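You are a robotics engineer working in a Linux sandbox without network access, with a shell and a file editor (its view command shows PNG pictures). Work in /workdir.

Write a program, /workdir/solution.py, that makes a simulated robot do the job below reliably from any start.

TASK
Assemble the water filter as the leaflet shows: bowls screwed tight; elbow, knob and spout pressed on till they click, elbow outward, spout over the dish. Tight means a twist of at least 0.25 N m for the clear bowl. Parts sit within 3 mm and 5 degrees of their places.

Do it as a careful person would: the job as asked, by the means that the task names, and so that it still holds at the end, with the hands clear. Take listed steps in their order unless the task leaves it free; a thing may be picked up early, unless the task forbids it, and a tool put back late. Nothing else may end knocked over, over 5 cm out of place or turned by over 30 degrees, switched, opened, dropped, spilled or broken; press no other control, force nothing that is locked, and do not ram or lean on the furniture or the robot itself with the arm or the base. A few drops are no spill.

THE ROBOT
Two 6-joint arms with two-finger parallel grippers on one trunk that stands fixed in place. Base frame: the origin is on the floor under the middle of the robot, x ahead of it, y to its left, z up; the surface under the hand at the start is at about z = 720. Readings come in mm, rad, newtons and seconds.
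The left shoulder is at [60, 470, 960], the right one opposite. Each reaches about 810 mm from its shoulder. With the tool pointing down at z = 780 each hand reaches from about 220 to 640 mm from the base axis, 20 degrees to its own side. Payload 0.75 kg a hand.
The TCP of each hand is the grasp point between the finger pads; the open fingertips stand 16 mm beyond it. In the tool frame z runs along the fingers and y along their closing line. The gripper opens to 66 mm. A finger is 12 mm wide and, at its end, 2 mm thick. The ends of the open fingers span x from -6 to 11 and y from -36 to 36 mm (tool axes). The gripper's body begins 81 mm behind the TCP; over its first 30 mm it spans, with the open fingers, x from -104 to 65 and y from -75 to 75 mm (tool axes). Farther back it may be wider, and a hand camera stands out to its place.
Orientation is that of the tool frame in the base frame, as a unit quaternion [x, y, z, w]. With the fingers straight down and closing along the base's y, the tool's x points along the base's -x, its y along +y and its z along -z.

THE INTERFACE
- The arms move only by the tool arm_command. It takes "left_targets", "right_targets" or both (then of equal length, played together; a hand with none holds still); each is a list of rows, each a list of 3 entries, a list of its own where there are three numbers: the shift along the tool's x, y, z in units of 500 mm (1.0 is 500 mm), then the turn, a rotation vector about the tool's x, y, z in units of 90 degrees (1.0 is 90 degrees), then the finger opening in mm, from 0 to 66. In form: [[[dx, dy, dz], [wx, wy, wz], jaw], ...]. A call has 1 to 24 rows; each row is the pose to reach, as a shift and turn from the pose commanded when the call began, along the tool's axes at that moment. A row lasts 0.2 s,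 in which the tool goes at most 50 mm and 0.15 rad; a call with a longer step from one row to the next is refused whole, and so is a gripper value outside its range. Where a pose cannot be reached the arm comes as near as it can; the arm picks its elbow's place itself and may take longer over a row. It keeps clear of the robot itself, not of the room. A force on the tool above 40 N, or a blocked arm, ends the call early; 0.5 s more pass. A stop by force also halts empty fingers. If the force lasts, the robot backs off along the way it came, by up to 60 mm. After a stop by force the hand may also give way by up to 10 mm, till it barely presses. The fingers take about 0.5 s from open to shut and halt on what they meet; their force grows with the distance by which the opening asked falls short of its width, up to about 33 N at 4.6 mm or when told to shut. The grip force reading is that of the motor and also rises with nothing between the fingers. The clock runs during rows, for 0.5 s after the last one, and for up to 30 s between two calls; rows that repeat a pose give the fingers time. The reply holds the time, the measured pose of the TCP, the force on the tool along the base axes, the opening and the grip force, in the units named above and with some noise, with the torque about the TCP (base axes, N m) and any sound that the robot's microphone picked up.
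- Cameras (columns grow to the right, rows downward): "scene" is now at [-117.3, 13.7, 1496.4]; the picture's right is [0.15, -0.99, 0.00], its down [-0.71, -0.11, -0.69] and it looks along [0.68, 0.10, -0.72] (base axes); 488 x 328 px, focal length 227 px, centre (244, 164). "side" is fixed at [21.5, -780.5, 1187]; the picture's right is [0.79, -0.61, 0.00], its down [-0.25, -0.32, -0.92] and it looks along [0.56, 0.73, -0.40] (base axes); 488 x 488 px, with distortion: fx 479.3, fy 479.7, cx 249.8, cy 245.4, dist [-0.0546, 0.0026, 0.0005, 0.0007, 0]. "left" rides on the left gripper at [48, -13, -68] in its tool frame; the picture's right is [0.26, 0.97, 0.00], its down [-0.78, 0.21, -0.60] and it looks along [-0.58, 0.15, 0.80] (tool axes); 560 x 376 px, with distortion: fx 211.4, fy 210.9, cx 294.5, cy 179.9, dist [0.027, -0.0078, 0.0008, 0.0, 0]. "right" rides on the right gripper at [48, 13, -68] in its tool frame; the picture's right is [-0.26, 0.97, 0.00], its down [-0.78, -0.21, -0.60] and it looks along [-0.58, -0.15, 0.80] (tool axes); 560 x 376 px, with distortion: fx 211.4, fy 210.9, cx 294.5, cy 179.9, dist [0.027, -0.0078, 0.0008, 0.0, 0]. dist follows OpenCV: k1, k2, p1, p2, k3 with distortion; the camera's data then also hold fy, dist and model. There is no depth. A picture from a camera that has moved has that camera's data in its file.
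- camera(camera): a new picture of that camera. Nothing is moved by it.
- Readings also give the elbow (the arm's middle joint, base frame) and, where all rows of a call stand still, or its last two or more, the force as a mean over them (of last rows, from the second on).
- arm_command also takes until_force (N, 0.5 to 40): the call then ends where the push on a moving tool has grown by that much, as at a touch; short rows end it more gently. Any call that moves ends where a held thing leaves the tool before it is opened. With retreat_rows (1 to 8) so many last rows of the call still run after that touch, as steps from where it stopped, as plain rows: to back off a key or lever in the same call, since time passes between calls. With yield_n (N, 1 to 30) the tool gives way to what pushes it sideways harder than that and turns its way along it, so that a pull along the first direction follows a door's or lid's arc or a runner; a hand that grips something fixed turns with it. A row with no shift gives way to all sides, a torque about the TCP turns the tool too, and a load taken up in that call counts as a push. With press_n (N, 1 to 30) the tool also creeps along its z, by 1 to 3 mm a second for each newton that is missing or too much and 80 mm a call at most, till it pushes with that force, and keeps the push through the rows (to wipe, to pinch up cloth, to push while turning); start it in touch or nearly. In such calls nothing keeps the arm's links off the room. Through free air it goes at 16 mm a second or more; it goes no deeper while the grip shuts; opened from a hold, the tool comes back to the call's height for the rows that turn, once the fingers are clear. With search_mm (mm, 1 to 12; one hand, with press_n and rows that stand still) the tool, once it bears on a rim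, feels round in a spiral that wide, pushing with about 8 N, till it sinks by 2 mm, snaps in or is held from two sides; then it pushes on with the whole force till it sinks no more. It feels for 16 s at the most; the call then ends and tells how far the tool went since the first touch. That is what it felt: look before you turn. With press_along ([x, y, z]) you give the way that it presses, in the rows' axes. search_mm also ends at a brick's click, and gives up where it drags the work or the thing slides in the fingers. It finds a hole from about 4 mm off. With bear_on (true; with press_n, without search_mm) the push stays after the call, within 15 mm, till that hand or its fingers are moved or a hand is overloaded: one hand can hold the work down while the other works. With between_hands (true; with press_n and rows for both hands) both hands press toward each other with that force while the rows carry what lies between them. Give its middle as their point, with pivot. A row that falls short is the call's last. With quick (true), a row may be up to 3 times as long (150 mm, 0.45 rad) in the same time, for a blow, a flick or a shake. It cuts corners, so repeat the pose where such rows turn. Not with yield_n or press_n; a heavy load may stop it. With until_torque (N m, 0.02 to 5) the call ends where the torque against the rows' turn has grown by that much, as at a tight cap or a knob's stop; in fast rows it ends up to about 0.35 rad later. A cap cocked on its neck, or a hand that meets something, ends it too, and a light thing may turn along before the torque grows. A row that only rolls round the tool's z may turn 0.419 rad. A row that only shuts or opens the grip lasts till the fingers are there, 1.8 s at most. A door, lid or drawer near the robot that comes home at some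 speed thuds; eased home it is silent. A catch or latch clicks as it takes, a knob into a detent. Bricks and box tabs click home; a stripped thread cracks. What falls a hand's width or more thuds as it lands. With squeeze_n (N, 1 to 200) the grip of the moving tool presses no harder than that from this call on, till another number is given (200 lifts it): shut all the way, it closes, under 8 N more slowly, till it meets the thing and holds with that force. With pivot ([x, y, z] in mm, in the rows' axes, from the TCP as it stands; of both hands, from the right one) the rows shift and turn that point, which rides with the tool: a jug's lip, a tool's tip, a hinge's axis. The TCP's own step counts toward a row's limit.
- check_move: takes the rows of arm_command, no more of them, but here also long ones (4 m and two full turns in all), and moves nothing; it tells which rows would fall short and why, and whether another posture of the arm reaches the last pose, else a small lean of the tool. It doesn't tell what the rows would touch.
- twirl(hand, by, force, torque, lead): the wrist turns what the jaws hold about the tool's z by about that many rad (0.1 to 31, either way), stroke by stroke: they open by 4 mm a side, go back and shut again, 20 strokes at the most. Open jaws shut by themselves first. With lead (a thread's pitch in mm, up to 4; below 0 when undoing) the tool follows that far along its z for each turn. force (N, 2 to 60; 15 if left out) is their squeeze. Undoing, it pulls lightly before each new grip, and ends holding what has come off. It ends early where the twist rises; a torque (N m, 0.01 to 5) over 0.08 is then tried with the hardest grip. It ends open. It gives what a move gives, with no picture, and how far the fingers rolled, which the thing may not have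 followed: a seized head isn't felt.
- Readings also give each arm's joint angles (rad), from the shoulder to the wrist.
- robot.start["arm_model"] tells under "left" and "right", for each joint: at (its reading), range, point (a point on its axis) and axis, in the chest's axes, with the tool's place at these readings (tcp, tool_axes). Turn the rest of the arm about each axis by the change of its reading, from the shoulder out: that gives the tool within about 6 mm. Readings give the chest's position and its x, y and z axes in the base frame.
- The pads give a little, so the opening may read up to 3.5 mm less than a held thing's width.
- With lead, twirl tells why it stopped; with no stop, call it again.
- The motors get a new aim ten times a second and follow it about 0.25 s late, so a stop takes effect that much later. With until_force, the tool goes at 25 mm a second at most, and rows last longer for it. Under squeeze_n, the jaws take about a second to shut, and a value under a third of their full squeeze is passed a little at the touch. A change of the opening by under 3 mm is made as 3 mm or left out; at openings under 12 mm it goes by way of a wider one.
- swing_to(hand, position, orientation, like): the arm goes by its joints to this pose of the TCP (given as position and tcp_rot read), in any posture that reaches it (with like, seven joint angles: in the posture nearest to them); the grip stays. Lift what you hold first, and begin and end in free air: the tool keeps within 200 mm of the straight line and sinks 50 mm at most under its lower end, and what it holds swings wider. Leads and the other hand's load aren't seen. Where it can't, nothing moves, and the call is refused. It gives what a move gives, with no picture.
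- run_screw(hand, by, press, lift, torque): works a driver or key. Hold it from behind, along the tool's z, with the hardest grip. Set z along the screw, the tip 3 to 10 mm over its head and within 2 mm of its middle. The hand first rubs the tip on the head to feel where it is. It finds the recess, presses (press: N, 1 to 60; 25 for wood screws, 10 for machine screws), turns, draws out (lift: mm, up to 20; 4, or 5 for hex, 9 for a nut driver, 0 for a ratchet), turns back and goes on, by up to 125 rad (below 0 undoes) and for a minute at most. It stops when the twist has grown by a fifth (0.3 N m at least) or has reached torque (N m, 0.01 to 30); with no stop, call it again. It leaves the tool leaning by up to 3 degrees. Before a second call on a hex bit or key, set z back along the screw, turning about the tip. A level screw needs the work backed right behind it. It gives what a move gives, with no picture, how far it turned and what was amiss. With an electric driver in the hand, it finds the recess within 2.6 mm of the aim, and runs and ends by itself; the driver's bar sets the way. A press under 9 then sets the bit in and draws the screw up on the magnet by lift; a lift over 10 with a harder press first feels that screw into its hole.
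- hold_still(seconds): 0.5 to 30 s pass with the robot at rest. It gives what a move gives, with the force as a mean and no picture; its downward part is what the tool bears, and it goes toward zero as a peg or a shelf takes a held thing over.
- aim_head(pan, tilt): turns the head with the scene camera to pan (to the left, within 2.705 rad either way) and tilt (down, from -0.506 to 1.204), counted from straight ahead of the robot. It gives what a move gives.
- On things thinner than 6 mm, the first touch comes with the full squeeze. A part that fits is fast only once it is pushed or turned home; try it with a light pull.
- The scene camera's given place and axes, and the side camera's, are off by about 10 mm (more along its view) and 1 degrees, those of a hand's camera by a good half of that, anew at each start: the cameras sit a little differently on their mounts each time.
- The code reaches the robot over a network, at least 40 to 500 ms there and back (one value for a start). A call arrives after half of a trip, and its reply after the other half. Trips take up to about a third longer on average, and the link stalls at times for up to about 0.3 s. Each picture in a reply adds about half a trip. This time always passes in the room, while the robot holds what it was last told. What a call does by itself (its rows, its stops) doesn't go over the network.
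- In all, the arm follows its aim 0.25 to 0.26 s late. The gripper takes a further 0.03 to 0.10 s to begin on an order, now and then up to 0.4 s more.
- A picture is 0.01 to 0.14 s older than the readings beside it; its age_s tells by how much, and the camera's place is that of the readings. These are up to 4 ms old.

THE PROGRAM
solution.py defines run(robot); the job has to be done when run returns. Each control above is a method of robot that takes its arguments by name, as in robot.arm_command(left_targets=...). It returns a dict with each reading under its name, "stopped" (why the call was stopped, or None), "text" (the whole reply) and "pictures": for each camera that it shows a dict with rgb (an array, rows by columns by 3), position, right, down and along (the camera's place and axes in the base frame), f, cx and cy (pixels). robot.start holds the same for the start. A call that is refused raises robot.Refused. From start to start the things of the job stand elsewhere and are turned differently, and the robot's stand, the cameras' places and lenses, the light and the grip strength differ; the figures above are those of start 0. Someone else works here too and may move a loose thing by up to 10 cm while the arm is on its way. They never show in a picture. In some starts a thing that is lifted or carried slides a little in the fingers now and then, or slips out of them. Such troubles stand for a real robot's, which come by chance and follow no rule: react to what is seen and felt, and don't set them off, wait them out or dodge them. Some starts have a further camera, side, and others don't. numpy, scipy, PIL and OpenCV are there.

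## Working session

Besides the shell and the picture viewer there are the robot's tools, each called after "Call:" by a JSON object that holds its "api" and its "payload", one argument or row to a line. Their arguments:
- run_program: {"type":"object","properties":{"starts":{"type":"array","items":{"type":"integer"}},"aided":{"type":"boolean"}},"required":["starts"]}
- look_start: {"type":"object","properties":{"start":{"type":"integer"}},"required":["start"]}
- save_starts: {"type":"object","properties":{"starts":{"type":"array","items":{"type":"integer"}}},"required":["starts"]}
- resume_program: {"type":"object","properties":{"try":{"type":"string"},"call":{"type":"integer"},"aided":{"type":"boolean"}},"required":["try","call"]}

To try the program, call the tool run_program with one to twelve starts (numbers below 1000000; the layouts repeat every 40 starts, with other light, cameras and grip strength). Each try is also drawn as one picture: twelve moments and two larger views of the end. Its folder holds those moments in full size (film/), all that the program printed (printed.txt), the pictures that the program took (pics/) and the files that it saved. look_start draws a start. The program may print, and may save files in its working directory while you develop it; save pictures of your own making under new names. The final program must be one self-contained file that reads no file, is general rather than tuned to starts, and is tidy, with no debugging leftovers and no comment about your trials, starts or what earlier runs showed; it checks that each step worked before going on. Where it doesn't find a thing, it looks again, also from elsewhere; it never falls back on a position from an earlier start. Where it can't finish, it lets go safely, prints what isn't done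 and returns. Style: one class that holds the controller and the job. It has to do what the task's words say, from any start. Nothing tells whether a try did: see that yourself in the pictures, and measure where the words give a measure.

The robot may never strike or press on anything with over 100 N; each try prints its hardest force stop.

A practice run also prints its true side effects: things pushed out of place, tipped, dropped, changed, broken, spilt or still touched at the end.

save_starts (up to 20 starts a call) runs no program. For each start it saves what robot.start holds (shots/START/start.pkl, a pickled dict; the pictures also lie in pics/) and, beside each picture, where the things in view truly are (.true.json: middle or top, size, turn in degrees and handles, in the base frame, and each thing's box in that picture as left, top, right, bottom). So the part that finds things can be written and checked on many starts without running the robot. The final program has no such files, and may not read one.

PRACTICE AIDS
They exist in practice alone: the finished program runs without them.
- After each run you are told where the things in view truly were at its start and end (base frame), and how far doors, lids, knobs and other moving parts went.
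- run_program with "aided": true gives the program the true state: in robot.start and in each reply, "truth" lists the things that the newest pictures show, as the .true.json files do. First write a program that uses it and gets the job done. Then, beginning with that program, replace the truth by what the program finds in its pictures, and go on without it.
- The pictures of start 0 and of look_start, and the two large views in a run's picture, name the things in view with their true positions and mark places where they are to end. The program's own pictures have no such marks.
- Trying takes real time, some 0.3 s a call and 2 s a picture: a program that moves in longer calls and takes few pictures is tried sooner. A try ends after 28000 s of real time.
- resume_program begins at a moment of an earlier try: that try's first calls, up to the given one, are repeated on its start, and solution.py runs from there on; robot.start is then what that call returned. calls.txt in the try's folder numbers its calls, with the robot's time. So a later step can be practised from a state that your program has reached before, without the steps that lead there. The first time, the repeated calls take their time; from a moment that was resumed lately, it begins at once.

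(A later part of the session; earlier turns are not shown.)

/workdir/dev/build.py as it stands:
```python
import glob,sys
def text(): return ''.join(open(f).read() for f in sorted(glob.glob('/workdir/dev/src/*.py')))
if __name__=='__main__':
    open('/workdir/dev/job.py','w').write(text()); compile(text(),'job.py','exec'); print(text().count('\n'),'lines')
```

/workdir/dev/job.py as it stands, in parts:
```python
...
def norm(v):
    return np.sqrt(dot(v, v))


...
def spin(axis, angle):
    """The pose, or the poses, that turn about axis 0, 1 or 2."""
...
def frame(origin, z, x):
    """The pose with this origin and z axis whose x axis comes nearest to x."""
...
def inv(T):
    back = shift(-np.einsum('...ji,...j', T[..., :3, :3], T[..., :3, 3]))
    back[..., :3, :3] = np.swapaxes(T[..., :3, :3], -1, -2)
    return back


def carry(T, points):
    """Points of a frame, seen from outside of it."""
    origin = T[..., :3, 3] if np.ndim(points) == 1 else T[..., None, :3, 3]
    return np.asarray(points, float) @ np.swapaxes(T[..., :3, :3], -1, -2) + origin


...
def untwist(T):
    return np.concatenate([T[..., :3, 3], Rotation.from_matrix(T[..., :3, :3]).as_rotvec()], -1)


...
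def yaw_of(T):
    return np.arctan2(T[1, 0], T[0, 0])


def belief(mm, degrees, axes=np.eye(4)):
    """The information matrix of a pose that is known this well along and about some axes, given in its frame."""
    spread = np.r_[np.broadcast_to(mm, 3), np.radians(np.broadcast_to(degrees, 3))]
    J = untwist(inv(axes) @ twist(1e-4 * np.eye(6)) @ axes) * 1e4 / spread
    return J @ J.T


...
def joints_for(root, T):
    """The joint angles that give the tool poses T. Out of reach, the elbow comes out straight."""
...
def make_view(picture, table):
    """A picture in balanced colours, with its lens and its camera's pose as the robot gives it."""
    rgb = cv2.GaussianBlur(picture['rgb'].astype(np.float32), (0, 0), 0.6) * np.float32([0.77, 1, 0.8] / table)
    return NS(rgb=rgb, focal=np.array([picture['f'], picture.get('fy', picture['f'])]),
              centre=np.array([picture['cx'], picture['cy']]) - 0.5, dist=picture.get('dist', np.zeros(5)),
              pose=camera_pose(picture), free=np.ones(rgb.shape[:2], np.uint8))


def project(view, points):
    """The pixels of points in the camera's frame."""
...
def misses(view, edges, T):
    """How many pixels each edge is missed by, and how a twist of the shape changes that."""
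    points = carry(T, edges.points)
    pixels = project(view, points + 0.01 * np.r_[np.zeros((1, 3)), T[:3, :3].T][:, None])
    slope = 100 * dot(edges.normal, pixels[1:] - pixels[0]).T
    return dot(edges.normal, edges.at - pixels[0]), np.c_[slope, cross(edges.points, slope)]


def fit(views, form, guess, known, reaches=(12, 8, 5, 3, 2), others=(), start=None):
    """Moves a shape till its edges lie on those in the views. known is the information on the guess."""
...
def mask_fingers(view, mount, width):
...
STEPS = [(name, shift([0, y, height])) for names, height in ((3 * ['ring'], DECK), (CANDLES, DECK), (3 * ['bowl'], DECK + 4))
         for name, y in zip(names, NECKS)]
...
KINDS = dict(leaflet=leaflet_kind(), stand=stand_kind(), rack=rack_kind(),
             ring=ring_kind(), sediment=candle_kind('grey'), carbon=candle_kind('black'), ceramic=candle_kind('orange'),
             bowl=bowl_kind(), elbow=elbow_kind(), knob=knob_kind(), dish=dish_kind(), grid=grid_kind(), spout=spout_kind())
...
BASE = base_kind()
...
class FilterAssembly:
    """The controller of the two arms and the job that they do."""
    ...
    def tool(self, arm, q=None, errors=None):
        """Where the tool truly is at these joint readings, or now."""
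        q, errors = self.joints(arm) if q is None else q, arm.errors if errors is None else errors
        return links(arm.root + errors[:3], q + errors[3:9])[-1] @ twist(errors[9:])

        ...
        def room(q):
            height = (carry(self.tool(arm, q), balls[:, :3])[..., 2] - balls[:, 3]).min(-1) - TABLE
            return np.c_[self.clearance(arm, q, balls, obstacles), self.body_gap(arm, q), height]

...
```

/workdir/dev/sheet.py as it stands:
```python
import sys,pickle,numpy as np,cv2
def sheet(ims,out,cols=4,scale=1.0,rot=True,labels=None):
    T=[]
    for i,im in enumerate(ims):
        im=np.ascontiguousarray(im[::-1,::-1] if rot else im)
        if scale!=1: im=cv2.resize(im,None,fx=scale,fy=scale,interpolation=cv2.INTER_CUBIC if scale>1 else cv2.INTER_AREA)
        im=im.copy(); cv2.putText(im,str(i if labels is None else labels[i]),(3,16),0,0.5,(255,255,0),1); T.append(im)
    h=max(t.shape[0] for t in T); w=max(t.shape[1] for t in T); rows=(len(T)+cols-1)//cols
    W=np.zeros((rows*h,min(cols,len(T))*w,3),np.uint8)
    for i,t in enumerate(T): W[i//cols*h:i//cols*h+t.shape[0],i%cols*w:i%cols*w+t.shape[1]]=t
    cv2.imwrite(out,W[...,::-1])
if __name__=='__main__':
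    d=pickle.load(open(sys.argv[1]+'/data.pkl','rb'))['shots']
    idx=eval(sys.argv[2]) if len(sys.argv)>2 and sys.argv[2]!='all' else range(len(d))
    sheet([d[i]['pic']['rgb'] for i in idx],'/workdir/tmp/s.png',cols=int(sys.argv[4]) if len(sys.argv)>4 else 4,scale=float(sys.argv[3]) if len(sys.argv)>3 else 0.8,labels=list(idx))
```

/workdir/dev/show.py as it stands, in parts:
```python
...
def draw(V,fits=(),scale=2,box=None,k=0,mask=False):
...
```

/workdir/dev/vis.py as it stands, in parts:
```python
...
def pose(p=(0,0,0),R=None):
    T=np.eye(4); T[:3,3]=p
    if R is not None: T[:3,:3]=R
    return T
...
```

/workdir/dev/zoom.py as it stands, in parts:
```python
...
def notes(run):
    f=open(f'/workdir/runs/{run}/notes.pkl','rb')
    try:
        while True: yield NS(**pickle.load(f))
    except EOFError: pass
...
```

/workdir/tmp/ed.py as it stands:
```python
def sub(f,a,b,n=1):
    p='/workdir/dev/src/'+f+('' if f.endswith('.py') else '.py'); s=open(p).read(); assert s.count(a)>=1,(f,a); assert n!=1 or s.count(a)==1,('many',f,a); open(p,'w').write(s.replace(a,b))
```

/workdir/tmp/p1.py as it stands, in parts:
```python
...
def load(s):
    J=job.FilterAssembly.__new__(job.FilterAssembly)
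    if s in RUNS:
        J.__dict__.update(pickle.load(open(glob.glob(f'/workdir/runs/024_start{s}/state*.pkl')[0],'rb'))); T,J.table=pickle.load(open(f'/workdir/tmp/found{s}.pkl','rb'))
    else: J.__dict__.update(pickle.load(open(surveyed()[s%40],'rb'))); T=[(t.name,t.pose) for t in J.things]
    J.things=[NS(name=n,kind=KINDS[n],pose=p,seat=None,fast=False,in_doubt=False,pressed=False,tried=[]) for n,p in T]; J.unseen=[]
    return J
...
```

```bash
cd /workdir && ls runs/041_start203/pics | tail -24; tail -30 runs/041_start203/log.txt | cut -c1-170; cat dev/show.py
```

```text
813_right.json
813_right.png
815_right.json
815_right.png
822_right.json
822_right.png
826_right.json
826_right.png
836_right.json
836_right.png
838_right.json
838_right.png
840_right.json
840_right.png
842_right.json
842_right.png
844_right.json
844_right.png
846_right.json
846_right.png
853_right.json
853_right.png
863_right.json
863_right.png
#760 close spout 0.67 80 [-0.01 -0.15 0.10 0.01 -0.03 0.07]
#764 settled 3 [0.11 1.64 0.55 0.27 0.12 -0.05]
#765 gripped [20.6] [30.8]
#767 held spout 0.86 64 [-0.08 -0.12 -0.92 -1.01 -0.04 -0.00] [20.6]
#770 held spout 0.74 55 [-0.11 1.22 -0.20 -0.51 -0.21 0.04] [20.6]
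#770 base 0.81 26 [-0.35 -0.07 0.24 0.03 -0.03 0.10]
#773 settled 1 [0.57 -0.23 1.12 0.06 0.03 0.09]
#774 lowered spout [1.14 -1.35 12.6 -0.41 0.01 -0.19] [-3.0 -2.00 5.7] None
#775 lowered spout [0.39 0.92 -0.82 -0.58 -0.35 0.11] [-1.50 -0.60 0.40] stopped in row 7 (right hand): it sank and bears again, or is held from two sides; the commanded 
#776 lowered spout [-0.11 0.84 -1.79 -0.86 -0.37 0.07] [-6.6 -3.9 6.4] None
#780 weak base 23 0.87
#780 inspect spout 0.83 95 [-1.21 0.83 0.27 0.41 0.37 -42.0]
#786 base 0.99 176 [-0.08 -0.50 0.88 -0.11 -0.08 -0.10]
#786 inspect spout 0.60 300 [-0.18 -0.46 -1.52 0.58 0.14 -20.3]
#786 turn right 0.23 [-20.4 0.00] 0.71 True
#788 close spout 0.64 79 [0.01 0.07 -0.01 0.03 0.02 2.39]
#790 close spout 0.57 73 [-0.21 -0.11 0.10 -0.11 -0.14 0.01]
#794 settled 3 [0.46 -0.60 2.61 -0.11 0.43 0.15]
#795 gripped [8.7] [30.7]
#797 held spout 0.44 54 [1.69 1.68 0.28 0.71 -0.70 0.12] [8.7]
#797 base 0.77 54 [0.08 0.48 0.15 -0.00 -0.00 0.10]
#798 settled 1 [-0.48 0.46 -0.73 0.46 0.12 -0.39]
#799 lowered spout [-0.95 2.32 0.45 0.59 0.08 0.40] [0.30 1.20 0.70]
#800 push 10 [-0.30 -0.40 12.0] [437.0 -161.3 879.9] False None
#801 push 18 [1.70 0.60 18.3] [437.0 -161.2 878.5] False None
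#802 push 24 [2.10 2.40 19.9] [436.5 -161.6 872.6] True None
#807 base 0.97 64 [0.23 -0.10 0.61 -0.04 -0.00 -0.00]
#807 inspect spout 0.68 76 [-0.09 -0.35 0.02 0.63 -0.04 2.16]
#807 truth base [412.0, -46.0] -89.0 spout[7, -145, 107] y-99 t0
#807 checkpoint step 14
from job import *
from sheet import sheet
np.set_printoptions(precision=2,suppress=True,linewidth=220)
def draw(V,fits=(),scale=2,box=None,k=0,mask=False):
    "fits: fit results (k = index of this view in the fit) or (form, pose)"
    rgb=V.rgb*110
    if mask: rgb=rgb+(V.free==0)[...,None]*np.array([60,0,0])
    im=cv2.resize(np.clip(rgb,0,255).astype(np.uint8),None,fx=scale,fy=scale,interpolation=cv2.INTER_CUBIC); allp=[]
    for F in fits:
        if isinstance(F,tuple): T=inv(V.pose)@F[1]; E=find_edges(V,F[0],T,2)
        else: T=inv(V.pose)@F.pose; E=F.edges[k]
        if not len(E.points): continue
        uv=project(V,carry(T,E.points)); r=dot(E.normal,E.at-uv); allp.append(uv)
        for p,w,e in zip(uv,E.weight,r):
            cv2.circle(im,tuple(((p+0.5)*scale*16-8).astype(int)),8 if scale<3 else 16,(255,255,0) if w>0 and abs(e)<1.2 else (255,0,255),-1,cv2.LINE_AA,4)
    if box is not None:
        if len(box)==2: c=(allp[0].min(0)+allp[0].max(0))/2 if allp else V.centre; box=(c[0]-box[0]/2,c[1]-box[1]/2,*box)
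        x,y,w,h=box; x=int(np.clip(x,0,V.rgb.shape[1]-w)); y=int(np.clip(y,0,V.rgb.shape[0]-h)); im=im[int(y*scale):int((y+h)*scale),int(x*scale):int((x+w)*scale)]
    return im
def ortho(v,o,eu,ev,ur,vr,k=2,g=20,frame_=None):
    "plane o+u*eu+v*ev; k px per mm; grid g"
    U,W=np.meshgrid(np.arange(ur[0],ur[1],np.sign(ur[1]-ur[0])/k),np.arange(vr[0],vr[1],np.sign(vr[1]-vr[0])/k)); P=np.asarray(o,float)+U[...,None]*eu+W[...,None]*ev
    Q=carry(inv(v.pose),P); im=(np.clip(sample(v.rgb,project(v,Q))/1.8,0,1)**0.7*255*(Q[...,2:]>5)).astype(np.uint8); l=im.copy()
    for u in range(int(min(ur))//g*g+g,int(max(ur)),g): x=int(abs(u-ur[0])*k); cv2.line(l,(x,0),(x,9999),(255,255,0),1); cv2.putText(im,str(u),(x-10,im.shape[0]-4),0,0.33,(255,255,0))
    for w in range(int(min(vr))//g*g+g,int(max(vr)),g): y=int(abs(w-vr[0])*k); cv2.line(l,(0,y),(9999,y),(255,255,0),1); cv2.putText(im,str(w),(0,y-2),0,0.33,(255,255,0))
    return cv2.addWeighted(im,0.75,l,0.25,0)
```

```bash
cd /workdir && cat > tmp/y0.py <<'EOF'
import sys,glob,json; sys.path.insert(0,'/workdir/dev')
from harness import *
out=[]
for run in sorted(glob.glob('/workdir/runs/03[349]_start*')+glob.glob('/workdir/runs/04[1-9]_start*')):
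    if not os.path.exists(run+'/notes.pkl'): continue
    f=open(run+'/notes.pkl','rb'); N=[]
    while True:
        try: d=pickle.load(f)
        except EOFError: break
        d.pop('png'); N.append(d)
    st=sorted(glob.glob(run+'/state*.pkl'),key=lambda p:int(p.split('state')[-1][:-4]))
    if not st: continue
    J=job.FilterAssembly.__new__(job.FilterAssembly); J.__dict__.update(pickle.load(open(st[-1],'rb')))
    P=sorted(glob.glob(run+'/pics/*.json'),key=lambda p:int(os.path.basename(p).split('_')[0])); P=[p for p in P if 'true' not in p]; C=[json.load(open(p)) for p in P]
    for i,d in enumerate(N):
        if d['words'][0] in('inspect','close','held') and d['words'][1]=='spout':
            sp=[t for t in d['truth'] if 'spout' in t['name']]
            if not sp or sp[0]['centre'][2]<825 or sp[0]['centre'][2]>836 or sp[0]['tilt']>4: continue
            if d['words'][0]=='held' and d['width']>12: continue
            arm=J.arms[d['arm']=='right']; prev=max(e['n'] for e in N[:i] if e['n']<d['n'])
            k=int(np.argmin([norm(np.array(c['position'])-d['cam']['position'])+100*norm(np.array(c['along'])-d['cam']['along']) for c in C]))
            three=d['words'][0]=='inspect' and N[i-2]['words'][0]=='inspect' or d['words'][0]=='inspect' and N[i-1]['words'][0]=='inspect'
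            three=three and d['n']-prev>4
            views=[]
            for p,c in list(zip(P,C))[k:k+(3 if three else 1)]:
                c=dict(c); raw=cv2.imread(p[:-4]+'png')[...,::-1]; c['rgb']=raw
                V=make_view(c,d['table']); q=joints_for(arm.root,V.pose@inv(arm.given_mount)); V.tool=J.tool(arm,q); V.pose=V.tool@arm.mount
                mask_fingers(V,arm.mount,66 if three else d['width']); V.rgb=V.rgb.astype(np.float16); views.append(V)
            assert norm(views[0].pose[:3,3]-d['pose'][:3,3])<1,(run,d['n'])
            true=(sp[0]['yaw']+90-np.degrees(yaw_of(d['base']))+180)%360-180
            out.append(NS(run=run[14:],n=d['n'],tag=d['words'][0],views=views,seat=d['base']@STEPS[13][1],fit=d['fit'],true=true,things=d['things'],base=d['base'],before=dict(d['things'])['spout']))
pickle.dump(out,open('/workdir/tmp/yaw.pkl','wb'))
for tag in('inspect1','inspect3','close1','held1'):
    print(tag,[int(round((np.degrees(yaw_of(inv(o.seat)@o.fit))-o.true+180)%360-180)) for o in out if o.tag+str(len(o.views))==tag])
print([int(round((np.degrees(yaw_of(inv(o.seat)@o.before))-o.true+180)%360-180)) for o in out if o.tag+str(len(o.views))=='inspect3'])
EOF
python3 tmp/y0.py; ls -la tmp/yaw.pkl
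```

```text
inspect1 [-6, -17, 2, -11, -15, 3, -10, -2, -5, -28, -1, -1, -9, 1, 2, -1, 1, 0, 18, 1, -8, 2, 0, 1, 9, 0, -8, 0, 0, -9, 0, 0, -1, -1, -24, -2, 4, -1, -3, 1, 1, -1, -4, 0, -22, 0, -2, 0, -14, 11, -20, 2]
inspect3 [1, 3, 0, 2, 0, -2, -1, 0, 0, 3, -1, 1, 2, 0, -1, -15, 0, 8, -1, 0, -1, 0, -1, 1, 3, 8, 0]
close1 [3, 2, 2, 2, 1, 1, 3, 3, 2, 1, -4, -4, 1, 0, -1, -1, -1, -1, 2, 1, 1, 1, 0, 0, 2, 1, 1, 1, 0, 2, 3, 2, -11, -11, -1, 0, 0, 1, -1, -1, 2, 2, 1, 1, -1, -1, -2, -1, 1, 2, 2, 1, 10, 10, 0, 1]
held1 [1, -1, 2, -1, 0, 0, 1, 0, 1, 0, 0, 1, -8, -1, 0, -1, 0, 1, -1, 0, 1, 0, 10, 0]
[2, 4, -1, 1, -2, -4, -4, -2, 1, 1, -1, 0, -2, -7, -1, 0, -1, -7, -1, -1, -4, -1, -4, -6, -3, -1, 0]
-rw-r--r-- 1 agent agent 314657171 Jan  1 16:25 tmp/yaw.pkl
```

```bash
cd /workdir && cat > tmp/y1.py <<'EOF'
import sys; sys.path.insert(0,'/workdir/dev')
from harness import *
D=pickle.load(open('/workdir/tmp/yaw.pkl','rb'))
err=lambda o,T:(np.degrees(yaw_of(inv(o.seat)@T))-o.true+180)%360-180
ims=[]
for o in D:
    if len(o.views)==3 and abs(err(o,o.fit))>6:
        print(o.run,o.n,err(o,o.fit),o.true)
        for V in o.views:
            V.rgb=V.rgb.astype(np.float32)
            T=o.seat@spin(2,np.radians(o.true))
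            im=draw(V,[(KINDS['spout'].form,o.fit)],2); 
            uv=project(V,carry(inv(V.pose)@T,KINDS['spout'].room.balls[:,:3]))*2; c=(uv.min(0)+uv.max(0))/2
            x,y=int(np.clip(c[0]-230,0,1120-460)),int(np.clip(c[1]-200,0,752-400)); ims.append(im[y:y+400,x:x+460][::-1,::-1])
cv2.imwrite('/workdir/tmp/s.png',np.vstack([np.hstack(ims[i:i+3]) for i in range(0,len(ims),3)])[...,::-1])
EOF
python3 tmp/y1.py
```

```text
039_start182 757 -14.570261127422214 -28.899968539835186
039_start185 879 7.7447548736019485 -81.93551208390167
041_start203 786 7.685529513032435 -28.04564181129814
```

View /workdir/tmp/s.png

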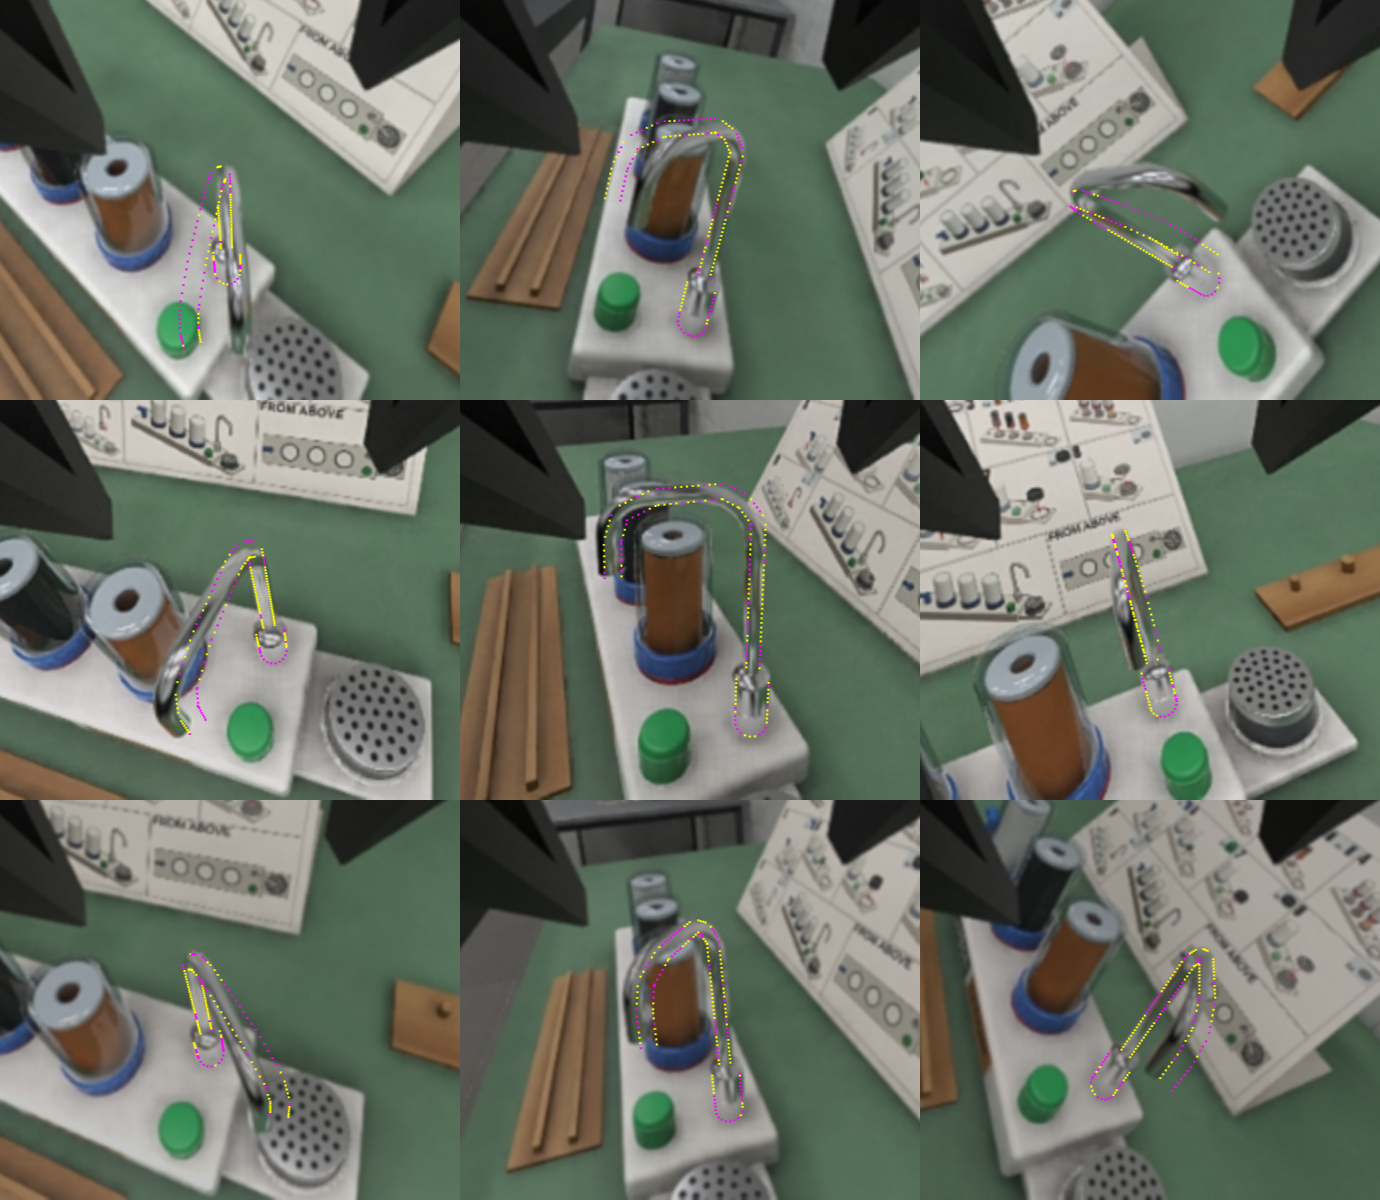

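```bash
cd /workdir && cat > tmp/y2.py <<'EOF'
import sys; sys.path.insert(0,'/workdir/dev')
from harness import *
from multiprocessing import Pool
D=pickle.load(open('/workdir/tmp/yaw.pkl','rb'))
K=KINDS['spout']
err=lambda o,T:(np.degrees(yaw_of(inv(o.seat)@T))-o.true+180)%360-180
def one(i):
    o=D[i]; views=[NS(**{**V.__dict__,'rgb':V.rgb.astype(np.float32)}) for V in o.views]
    rng=np.random.default_rng(i); y0=o.true+rng.uniform(-8,8)
    g=(o.seat@spin(2,np.radians(y0))) if o.tag=='inspect' else o.fit@spin(2,np.radians(y0-o.true-err(o,o.fit)))
    known=belief((1,1,4),(1.5,1.5,10)); t=time.time()
    screens=[(KINDS[n].form,p) for n,p in o.things if n not in('spout','ring') and p is not None]+[(BASE.form,o.base)]
    R=[fit(views,K.form,g@spin(2,np.radians(d)),known,(4,3,2),screens) for d in np.arange(-14,14.1,2)]
    res=[]
    for r in R:
        w=np.concatenate([e.weight for e in r.edges]); P=np.concatenate([e.points for e in r.edges])
        miss=np.concatenate([misses(v,e,inv(v.pose)@r.pose)[0] if len(e.points) else [] for v,e in zip(views,r.edges)])
        res.append(NS(e=err(o,r.pose),merit=r.merit,share=r.share,count=r.count,w=w,P=P,miss=miss,tw=untwist(inv(g)@r.pose)))
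    return NS(tag=o.tag+str(len(views)),run=o.run,n=o.n,res=res,t=time.time()-t,off=y0-o.true)
if __name__=='__main__':
    out=Pool(2).map(one,range(len(D))); pickle.dump(out,open('/workdir/tmp/y2.pkl','wb')); print(np.mean([o.t for o in out]))
EOF
python3 tmp/y2.py; cat > tmp/y3.py <<'EOF'
import sys; sys.path.insert(0,'/workdir/dev')
from harness import *
out=pickle.load(open('/workdir/tmp/y2.pkl','rb'))
hit=lambda r:(r.w>0)&(np.abs(r.miss)<1.2)
M=dict(merit=lambda r:r.merit,share=lambda r:r.share,
 arc=lambda r:(hit(r)*(r.P[:,0]>15)).sum()/((r.P[:,0]>15).sum()+10),
 warc=lambda r:(r.w*hit(r)*(r.P[:,0]>15)).sum()/((r.P[:,0]>15).sum()+10),
 w=lambda r:(r.w*hit(r)).sum()/(len(r.w)+15),
 wsq=lambda r:(np.sqrt(r.w)*hit(r)).sum()/(len(r.w)+15),
 )
for k,f in M.items():
    print(k)
    for tag in('inspect1','inspect3','close1','held1'):
        e=np.array([max(o.res,key=f).e for o in out if o.tag==tag]); print('  ',tag,len(e),'rms %.1f'%e.std(),'med %.1f'%np.median(np.abs(e)),e[np.abs(e)>3.5].round())
EOF
python3 tmp/y3.py
```

```text
0.2980628898308712
merit
   inspect1 52 rms 6.5 med 4.2 [ -8. -10.  -5.   5. -14. -18. -10.   6.  -5.  10.  -5.   5.  -9.  -4.   9. -12.  -5.  11.   4.  17. -13.  -8.  -5. -10. -10.  -5.   4.  -4.   7.]
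   inspect3 27 rms 2.3 med 0.9 [7. 6. 8.]
   close1 56 rms 5.0 med 1.8 [  4. -19.   5. -13.  -9.  -4.  -4.  -7.   7.  -4.   4. -10.  -8.   5. -11.  -6.   9.   4.  -8.  -7.]
   held1 24 rms 5.0 med 6.4 [-12.  -7.  -4.  -6. -12. -10. -12.  -8. -12.   6. -10.  -6. -10.  -7.  -6. -13.  -9.]
share
   inspect1 52 rms 6.8 med 4.2 [ -8. -10.   5. -14. -18.   6.   6.  -5.  10.  -5.   5.  -9.  -4.   9.   8. -12.  -5.  11.   4.  17. -13.  -8.   9. -10. -10.  -5.   4.  -4.   7.]
   inspect3 27 rms 2.3 med 0.9 [7. 6. 8.]
   close1 56 rms 5.8 med 2.0 [  4. -19.   5. -13.  -9.  12.  -4.  -7.   7.  -4.   4. -10.  -8.   5. -11.  -6.   9.   4.  17.   5.  -8.  -7.]
   held1 24 rms 6.7 med 5.8 [ 19. -12.  -7.  -4.  -6. -12. -10.  -4. -12.   6.  -5.  -6.  -7.  -6. -13.  -9.]
arc
   inspect1 52 rms 5.7 med 1.2 [ -8. -10. -18. -18. -14.  -7.  10. -13.  -4.   9.  -4. -16. -13.  -8.  -5.]
   inspect3 27 rms 1.5 med 1.0 [-4.]
   close1 56 rms 4.6 med 1.3 [  4. -17. -16. -19. -11.   6.   5.   5.]
   held1 24 rms 2.6 med 0.7 [-13.]
warc
   inspect1 52 rms 9.6 med 1.8 [ 19.  -8.   8. -18. -18. -14.  17.  -7.  17. -13.  18.  16.  11.  17.  17.  15.  18. -16. -13. -10.  15.  16.]
   inspect3 27 rms 1.5 med 1.0 [-5.]
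   close1 56 rms 4.6 med 1.3 [-17. -16.  -6. -19. -11.   6.   5.]
   held1 24 rms 0.7 med 0.7 []
w
   inspect1 52 rms 8.6 med 1.5 [  8. -18. -12.  -8.  17.  18. -11.  18. -13.  13.   6.  20.  17.  15.  13.  18.  -8.  11.  18.  16.]
   inspect3 27 rms 2.0 med 1.2 [ 7.  4. -4.]
   close1 56 rms 3.1 med 1.3 [-13.  -4.  -6.  -7.  -4.  -9.   7.   4.   5.]
   held1 24 rms 4.0 med 1.0 [-12. -12.   6.   8.]
wsq
   inspect1 52 rms 6.3 med 1.7 [  8.   7.   5. -14. -12.  -8.   5.  18. -11. -13.  13.   6.  -8.  -5.  18.  -8. -10.  10.  -4.]
   inspect3 27 rms 2.3 med 1.1 [ 7.  8. -4.]
   close1 56 rms 3.6 med 1.3 [  4. -13.  10.  -6.  -7.  -9.   7.  -4.   8.   9.   5.]
   held1 24 rms 4.2 med 1.1 [-12. -12.  -6.   6.   8.]
```

```bash
cd /workdir && cat > tmp/y4.py <<'EOF'
import sys; sys.path.insert(0,'/workdir/dev')
from harness import *
out=pickle.load(open('/workdir/tmp/y2.pkl','rb'))
hit=lambda r:(r.w>0)&(np.abs(r.miss)<1.2)
f=lambda r:(r.w*hit(r)*(r.P[:,0]>15)).sum()/((r.P[:,0]>15).sum()+10)
for tag in('held1','inspect3'):
  print(tag)
  for o in out:
    if o.tag==tag:
        b=max(o.res,key=f); sec=max([f(r) for r in o.res if abs(r.e-b.e)>3.5]+[0])
        print(f'  {o.run} {o.n} e {b.e:.1f} sc {f(b):.2f} second {sec:.2f} narc {(b.P[:,0]>15).sum()} share {b.share:.2f}',(b.tw*[1,1,1,57,57,57])[:5].round(1))
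EOF
python3 tmp/y4.py
```

```text
held1
  033_start142 144 e -0.9 sc 0.46 second 0.21 narc 17 share 0.58 [-0.2 -0.2  0.6 -0.3 -0.5]
  033_start144 155 e -0.9 sc 0.39 second 0.26 narc 23 share 0.63 [ 0.1  0.1  0.8  0.3 -0.2]
  033_start145 133 e -0.5 sc 0.42 second 0.21 narc 21 share 0.42 [-0.   0.  -0.4 -0.4  0.1]
  033_start146 180 e -1.2 sc 0.53 second 0.15 narc 28 share 0.58 [0.1 0.2 0.7 0.1 0.2]
  034_start147 821 e -0.7 sc 0.48 second 0.23 narc 23 share 0.54 [ 0.   0.1 -0.4 -0.2  0.2]
  034_start148 929 e -0.1 sc 0.49 second 0.18 narc 24 share 0.68 [ 0.  -0.   0.  -0.1 -0.1]
  034_start150 943 e 0.9 sc 0.39 second 0.19 narc 21 share 0.47 [ 0.1 -0.   0.1 -0.   0.2]
  039_start155 784 e -0.0 sc 0.58 second 0.17 narc 29 share 0.53 [-0.   0.1  0.6 -0.1 -0. ]
  039_start156 1034 e -1.2 sc 0.31 second 0.17 narc 24 share 0.44 [ 0.1  0.1  2.5 -0.3 -0.2]
  039_start157 790 e -0.1 sc 0.28 second 0.18 narc 20 share 0.56 [-0.2 -0.1  4.4 -0.1 -1. ]
  039_start159 813 e -1.1 sc 0.55 second 0.17 narc 28 share 0.69 [-0.2 -0.1 -0.1 -0.3 -0.7]
  039_start180 907 e 0.4 sc 0.42 second 0.18 narc 19 share 0.57 [ 0.  -0.1  0.5 -0.2  0.3]
  039_start182 766 e 0.4 sc 0.63 second 0.34 narc 28 share 0.65 [ 0.  -0.2  5.2 -0.3 -0.3]
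  039_start184 883 e -1.2 sc 0.45 second 0.19 narc 23 share 0.52 [ 0.1 -0.1  1.8 -0.3 -0.1]
  039_start185 888 e -0.7 sc 0.46 second 0.18 narc 30 share 0.68 [-0.1 -0.1 -0.3 -0.1 -0. ]
  039_start186 1009 e -1.5 sc 0.49 second 0.14 narc 22 share 0.64 [ 0.  -0.   0.7 -0.2  0.2]
  041_start1005 930 e -1.3 sc 0.32 second 0.18 narc 24 share 0.56 [ 0.1  0.3  1.1 -0.3 -0.2]
  041_start1006 968 e 0.4 sc 0.54 second 0.19 narc 30 share 0.66 [ 0.1  0.1  0.6 -0.1  0.1]
  041_start1007 902 e -1.5 sc 0.44 second 0.18 narc 22 share 0.62 [-0.   0.1 -0.8 -0.1 -0.2]
  041_start1009 971 e -0.4 sc 0.51 second 0.11 narc 20 share 0.59 [-0.1 -0.1 -0.1 -0.1 -0.3]
  041_start200 965 e -0.4 sc 0.33 second 0.21 narc 16 share 0.59 [-0.5 -0.2  1.2  0.  -1.1]
  041_start201 785 e 0.4 sc 0.28 second 0.23 narc 25 share 0.61 [ 0.   0.1 -0.3  0.1 -0.2]
  041_start203 797 e -0.9 sc 0.54 second 0.23 narc 29 share 0.69 [ 0.2  0.2  2.5 -0.4  0.5]
  041_start204 852 e 0.1 sc 0.49 second 0.32 narc 24 share 0.65 [-0.1 -0.2 -0.2 -0.1 -0.3]
inspect3
  033_start142 135 e 1.2 sc 0.42 second 0.23 narc 179 share 0.66 [-0.1 -0.1  1.3  0.1 -0.6]
  033_start142 161 e 1.3 sc 0.54 second 0.28 narc 189 share 0.68 [-0.4 -0.3  0.2 -0.1 -1.2]
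  033_start144 146 e 1.7 sc 0.36 second 0.31 narc 184 share 0.61 [ 0.2 -0.3  1.1  0.3  0.3]
  033_start144 172 e 1.9 sc 0.42 second 0.24 narc 186 share 0.64 [-0.2 -0.4  0.5  0.1 -0.7]
  033_start145 124 e 1.4 sc 0.35 second 0.29 narc 187 share 0.61 [ 0.2 -0.3 -0.   0.9 -0.2]
  033_start145 163 e 1.4 sc 0.50 second 0.38 narc 186 share 0.63 [-0.2 -0.2 -0.5  0.5 -0.7]
  033_start146 171 e -1.4 sc 0.47 second 0.26 narc 188 share 0.68 [ 0.5 -0.3  1.7  0.4  0.3]
  034_start147 812 e 0.8 sc 0.44 second 0.32 narc 190 share 0.64 [ 0.1 -0.5  1.4 -0.1 -0.1]
  034_start148 920 e 0.5 sc 0.49 second 0.30 narc 189 share 0.68 [-0.1 -0.9  0.9 -0.1  0.2]
  034_start150 933 e 3.0 sc 0.39 second 0.35 narc 175 share 0.67 [ 0.2 -0.   1.2  0.7  0.1]
  039_start155 776 e -1.0 sc 0.39 second 0.29 narc 189 share 0.58 [ 0.1 -0.1 -0.1 -0.2 -0.3]
  039_start156 1022 e 0.9 sc 0.38 second 0.29 narc 188 share 0.62 [ 0.6 -0.9  1.1  0.3  0.3]
  039_start157 781 e 2.0 sc 0.42 second 0.23 narc 173 share 0.66 [ 0.2 -0.7  0.1  0.7  0.5]
  039_start159 804 e -0.7 sc 0.49 second 0.36 narc 186 share 0.68 [ 0.4 -0.6 -0.2  0.1  0.4]
  039_start180 898 e -1.1 sc 0.50 second 0.33 narc 187 share 0.65 [-0.  -0.9  1.8 -0.3  0.1]
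  039_start182 757 e 1.8 sc 0.44 second 0.32 narc 190 share 0.63 [ 0.1 -0.4  1.5  0.3 -0.4]
  039_start184 874 e 0.0 sc 0.56 second 0.28 narc 182 share 0.64 [ 0.2 -0.3  0.7  0.2  0.1]
  039_start185 879 e 0.8 sc 0.45 second 0.34 narc 187 share 0.63 [-0.1 -0.5 -0.2  0.3 -0.5]
  039_start186 998 e -0.9 sc 0.43 second 0.29 narc 179 share 0.71 [-0.2 -0.2 -0.2 -0.3 -0.4]
  041_start1005 920 e -0.9 sc 0.62 second 0.38 narc 189 share 0.68 [ 0.1 -1.   2.  -0.5 -0.2]
  041_start1006 959 e -0.4 sc 0.49 second 0.31 narc 190 share 0.68 [ 0.1 -0.5 -0.9 -0.   0.2]
  041_start1007 891 e 0.9 sc 0.41 second 0.28 narc 188 share 0.65 [ 0.  -0.2  0.9  0.2 -0.1]
  041_start1009 962 e -0.5 sc 0.44 second 0.31 narc 175 share 0.61 [ 0.2 -0.3  1.3  0.4  0.2]
  041_start200 954 e -1.0 sc 0.55 second 0.23 narc 186 share 0.65 [ 0.3 -0.1  1.8  0.4  0.5]
  041_start201 774 e 1.3 sc 0.39 second 0.28 narc 184 share 0.68 [ 0.1 -0.1  1.9  0.   0.2]
  041_start203 786 e -4.7 sc 0.33 second 0.28 narc 188 share 0.60 [-0.1 -0.6 -1.3  0.4 -0.3]
  041_start204 843 e 1.0 sc 0.51 second 0.32 narc 188 share 0.65 [-0.2 -0.6  2.6  0.2 -0.2]
```

```bash
cd /workdir/tmp && cat ed.py && cat > e10a.py <<'EOF'
from ed import sub
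sub('b_vis','''            return NS(pose=T, share=0.0, count=0, merit=-np.inf, info=0 * known, edges=found)''',
'''            return NS(pose=T, share=0.0, count=0, merit=-np.inf, info=0 * known, edges=found, hit=trust < 0)''')
sub('b_vis','''    return NS(pose=T, share=hit.mean(), count=int(hit.sum()), merit=3 * hit.sum() - 2 * len(hit), info=weighted @ J, edges=found)
''','''    return NS(pose=T, share=hit.mean(), count=int(hit.sum()), merit=3 * hit.sum() - 2 * len(hit), info=weighted @ J,
              edges=found, hit=hit)


def fit_arc(views, form, guess, span, others=()):
    """Fits the standing spout at the turn, within span degrees of the guess, at which its arc shows best."""
    results, known = [], belief((1, 1, 4), (1.5, 1.5, 10))
    for turn in np.arange(-span, span + 1, 2):
        result = fit(views, form, guess @ spin(2, np.radians(turn)), known, (4, 3, 2), others)
        on_arc = np.concatenate([edges.points[:, 0] > 15 for edges in result.edges])
        support = np.concatenate([edges.weight for edges in result.edges]) * result.hit
        result.merit = support[on_arc].sum() / (on_arc.sum() + 10) - 0.12 * (abs(turn) > 14)
        results.append(result)
    return max(results, key=lambda result: result.merit)
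''')
EOF
python3 e10a.py && cd .. && python3 dev/build.py && cat > tmp/y5.py <<'EOF'
import sys; sys.path.insert(0,'/workdir/dev')
from harness import *
from multiprocessing import Pool
D=[o for o in pickle.load(open('/workdir/tmp/yaw.pkl','rb')) if len(o.views)==3]
K=KINDS['spout']
err=lambda o,T:(np.degrees(yaw_of(inv(o.seat)@T))-o.true+180)%360-180
def one(i):
    o=D[i]; views=[NS(**{**V.__dict__,'rgb':V.rgb.astype(np.float32)}) for V in o.views]
    screens=[(KINDS[n].form,p) for n,p in o.things if n not in('spout','ring') and p is not None]+[(BASE.form,o.base)]
    g=frame(o.seat[:3,3],Z,o.before[:3,0]); t=time.time()
    a=fit_arc(views,K.form,g,180,screens); b=fit_arc(views,K.form,g@spin(2,1.0),180,screens)
    return f'{err(o,a.pose):.0f}/{err(o,b.pose):.0f}({a.merit:.2f},{b.merit:.2f},{(time.time()-t)/2:.0f}s)'
if __name__=='__main__': print(*Pool(2).map(one,range(len(D))))
EOF
python3 tmp/y5.py
```

```text
def sub(f,a,b,n=1):
    p='/workdir/dev/src/'+f+('' if f.endswith('.py') else '.py'); s=open(p).read(); assert s.count(a)>=1,(f,a); assert n!=1 or s.count(a)==1,('many',f,a); open(p,'w').write(s.replace(a,b))
1828 lines
0/1(0.43,0.28,8s) 0/0(0.48,0.33,8s) -0/-0(0.38,0.25,7s) 2/2(0.42,0.31,8s) -1/-1(0.35,0.25,7s) 1/1(0.49,0.38,8s) -1/-1(0.47,0.35,9s) 1/1(0.44,0.31,8s) -0/0(0.49,0.37,7s) 3/3(0.39,0.27,7s) -1/1(0.40,0.26,6s) 0/1(0.38,0.26,7s) 2/2(0.41,0.31,7s) -1/-1(0.47,0.38,6s) -1/-1(0.53,0.39,6s) 2/2(0.45,0.33,6s) 0/0(0.57,0.45,7s) 4/1(0.44,0.33,6s) -1/-1(0.45,0.32,6s) -0/-1(0.62,0.50,6s) -0/-1(0.50,0.37,6s) 1/1(0.40,0.29,7s) -1/-1(0.44,0.31,6s) -1/-1(0.55,0.42,6s) 2/2(0.40,0.27,6s) -4/-5(0.33,0.21,6s) 1/1(0.51,0.39,6s)
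```

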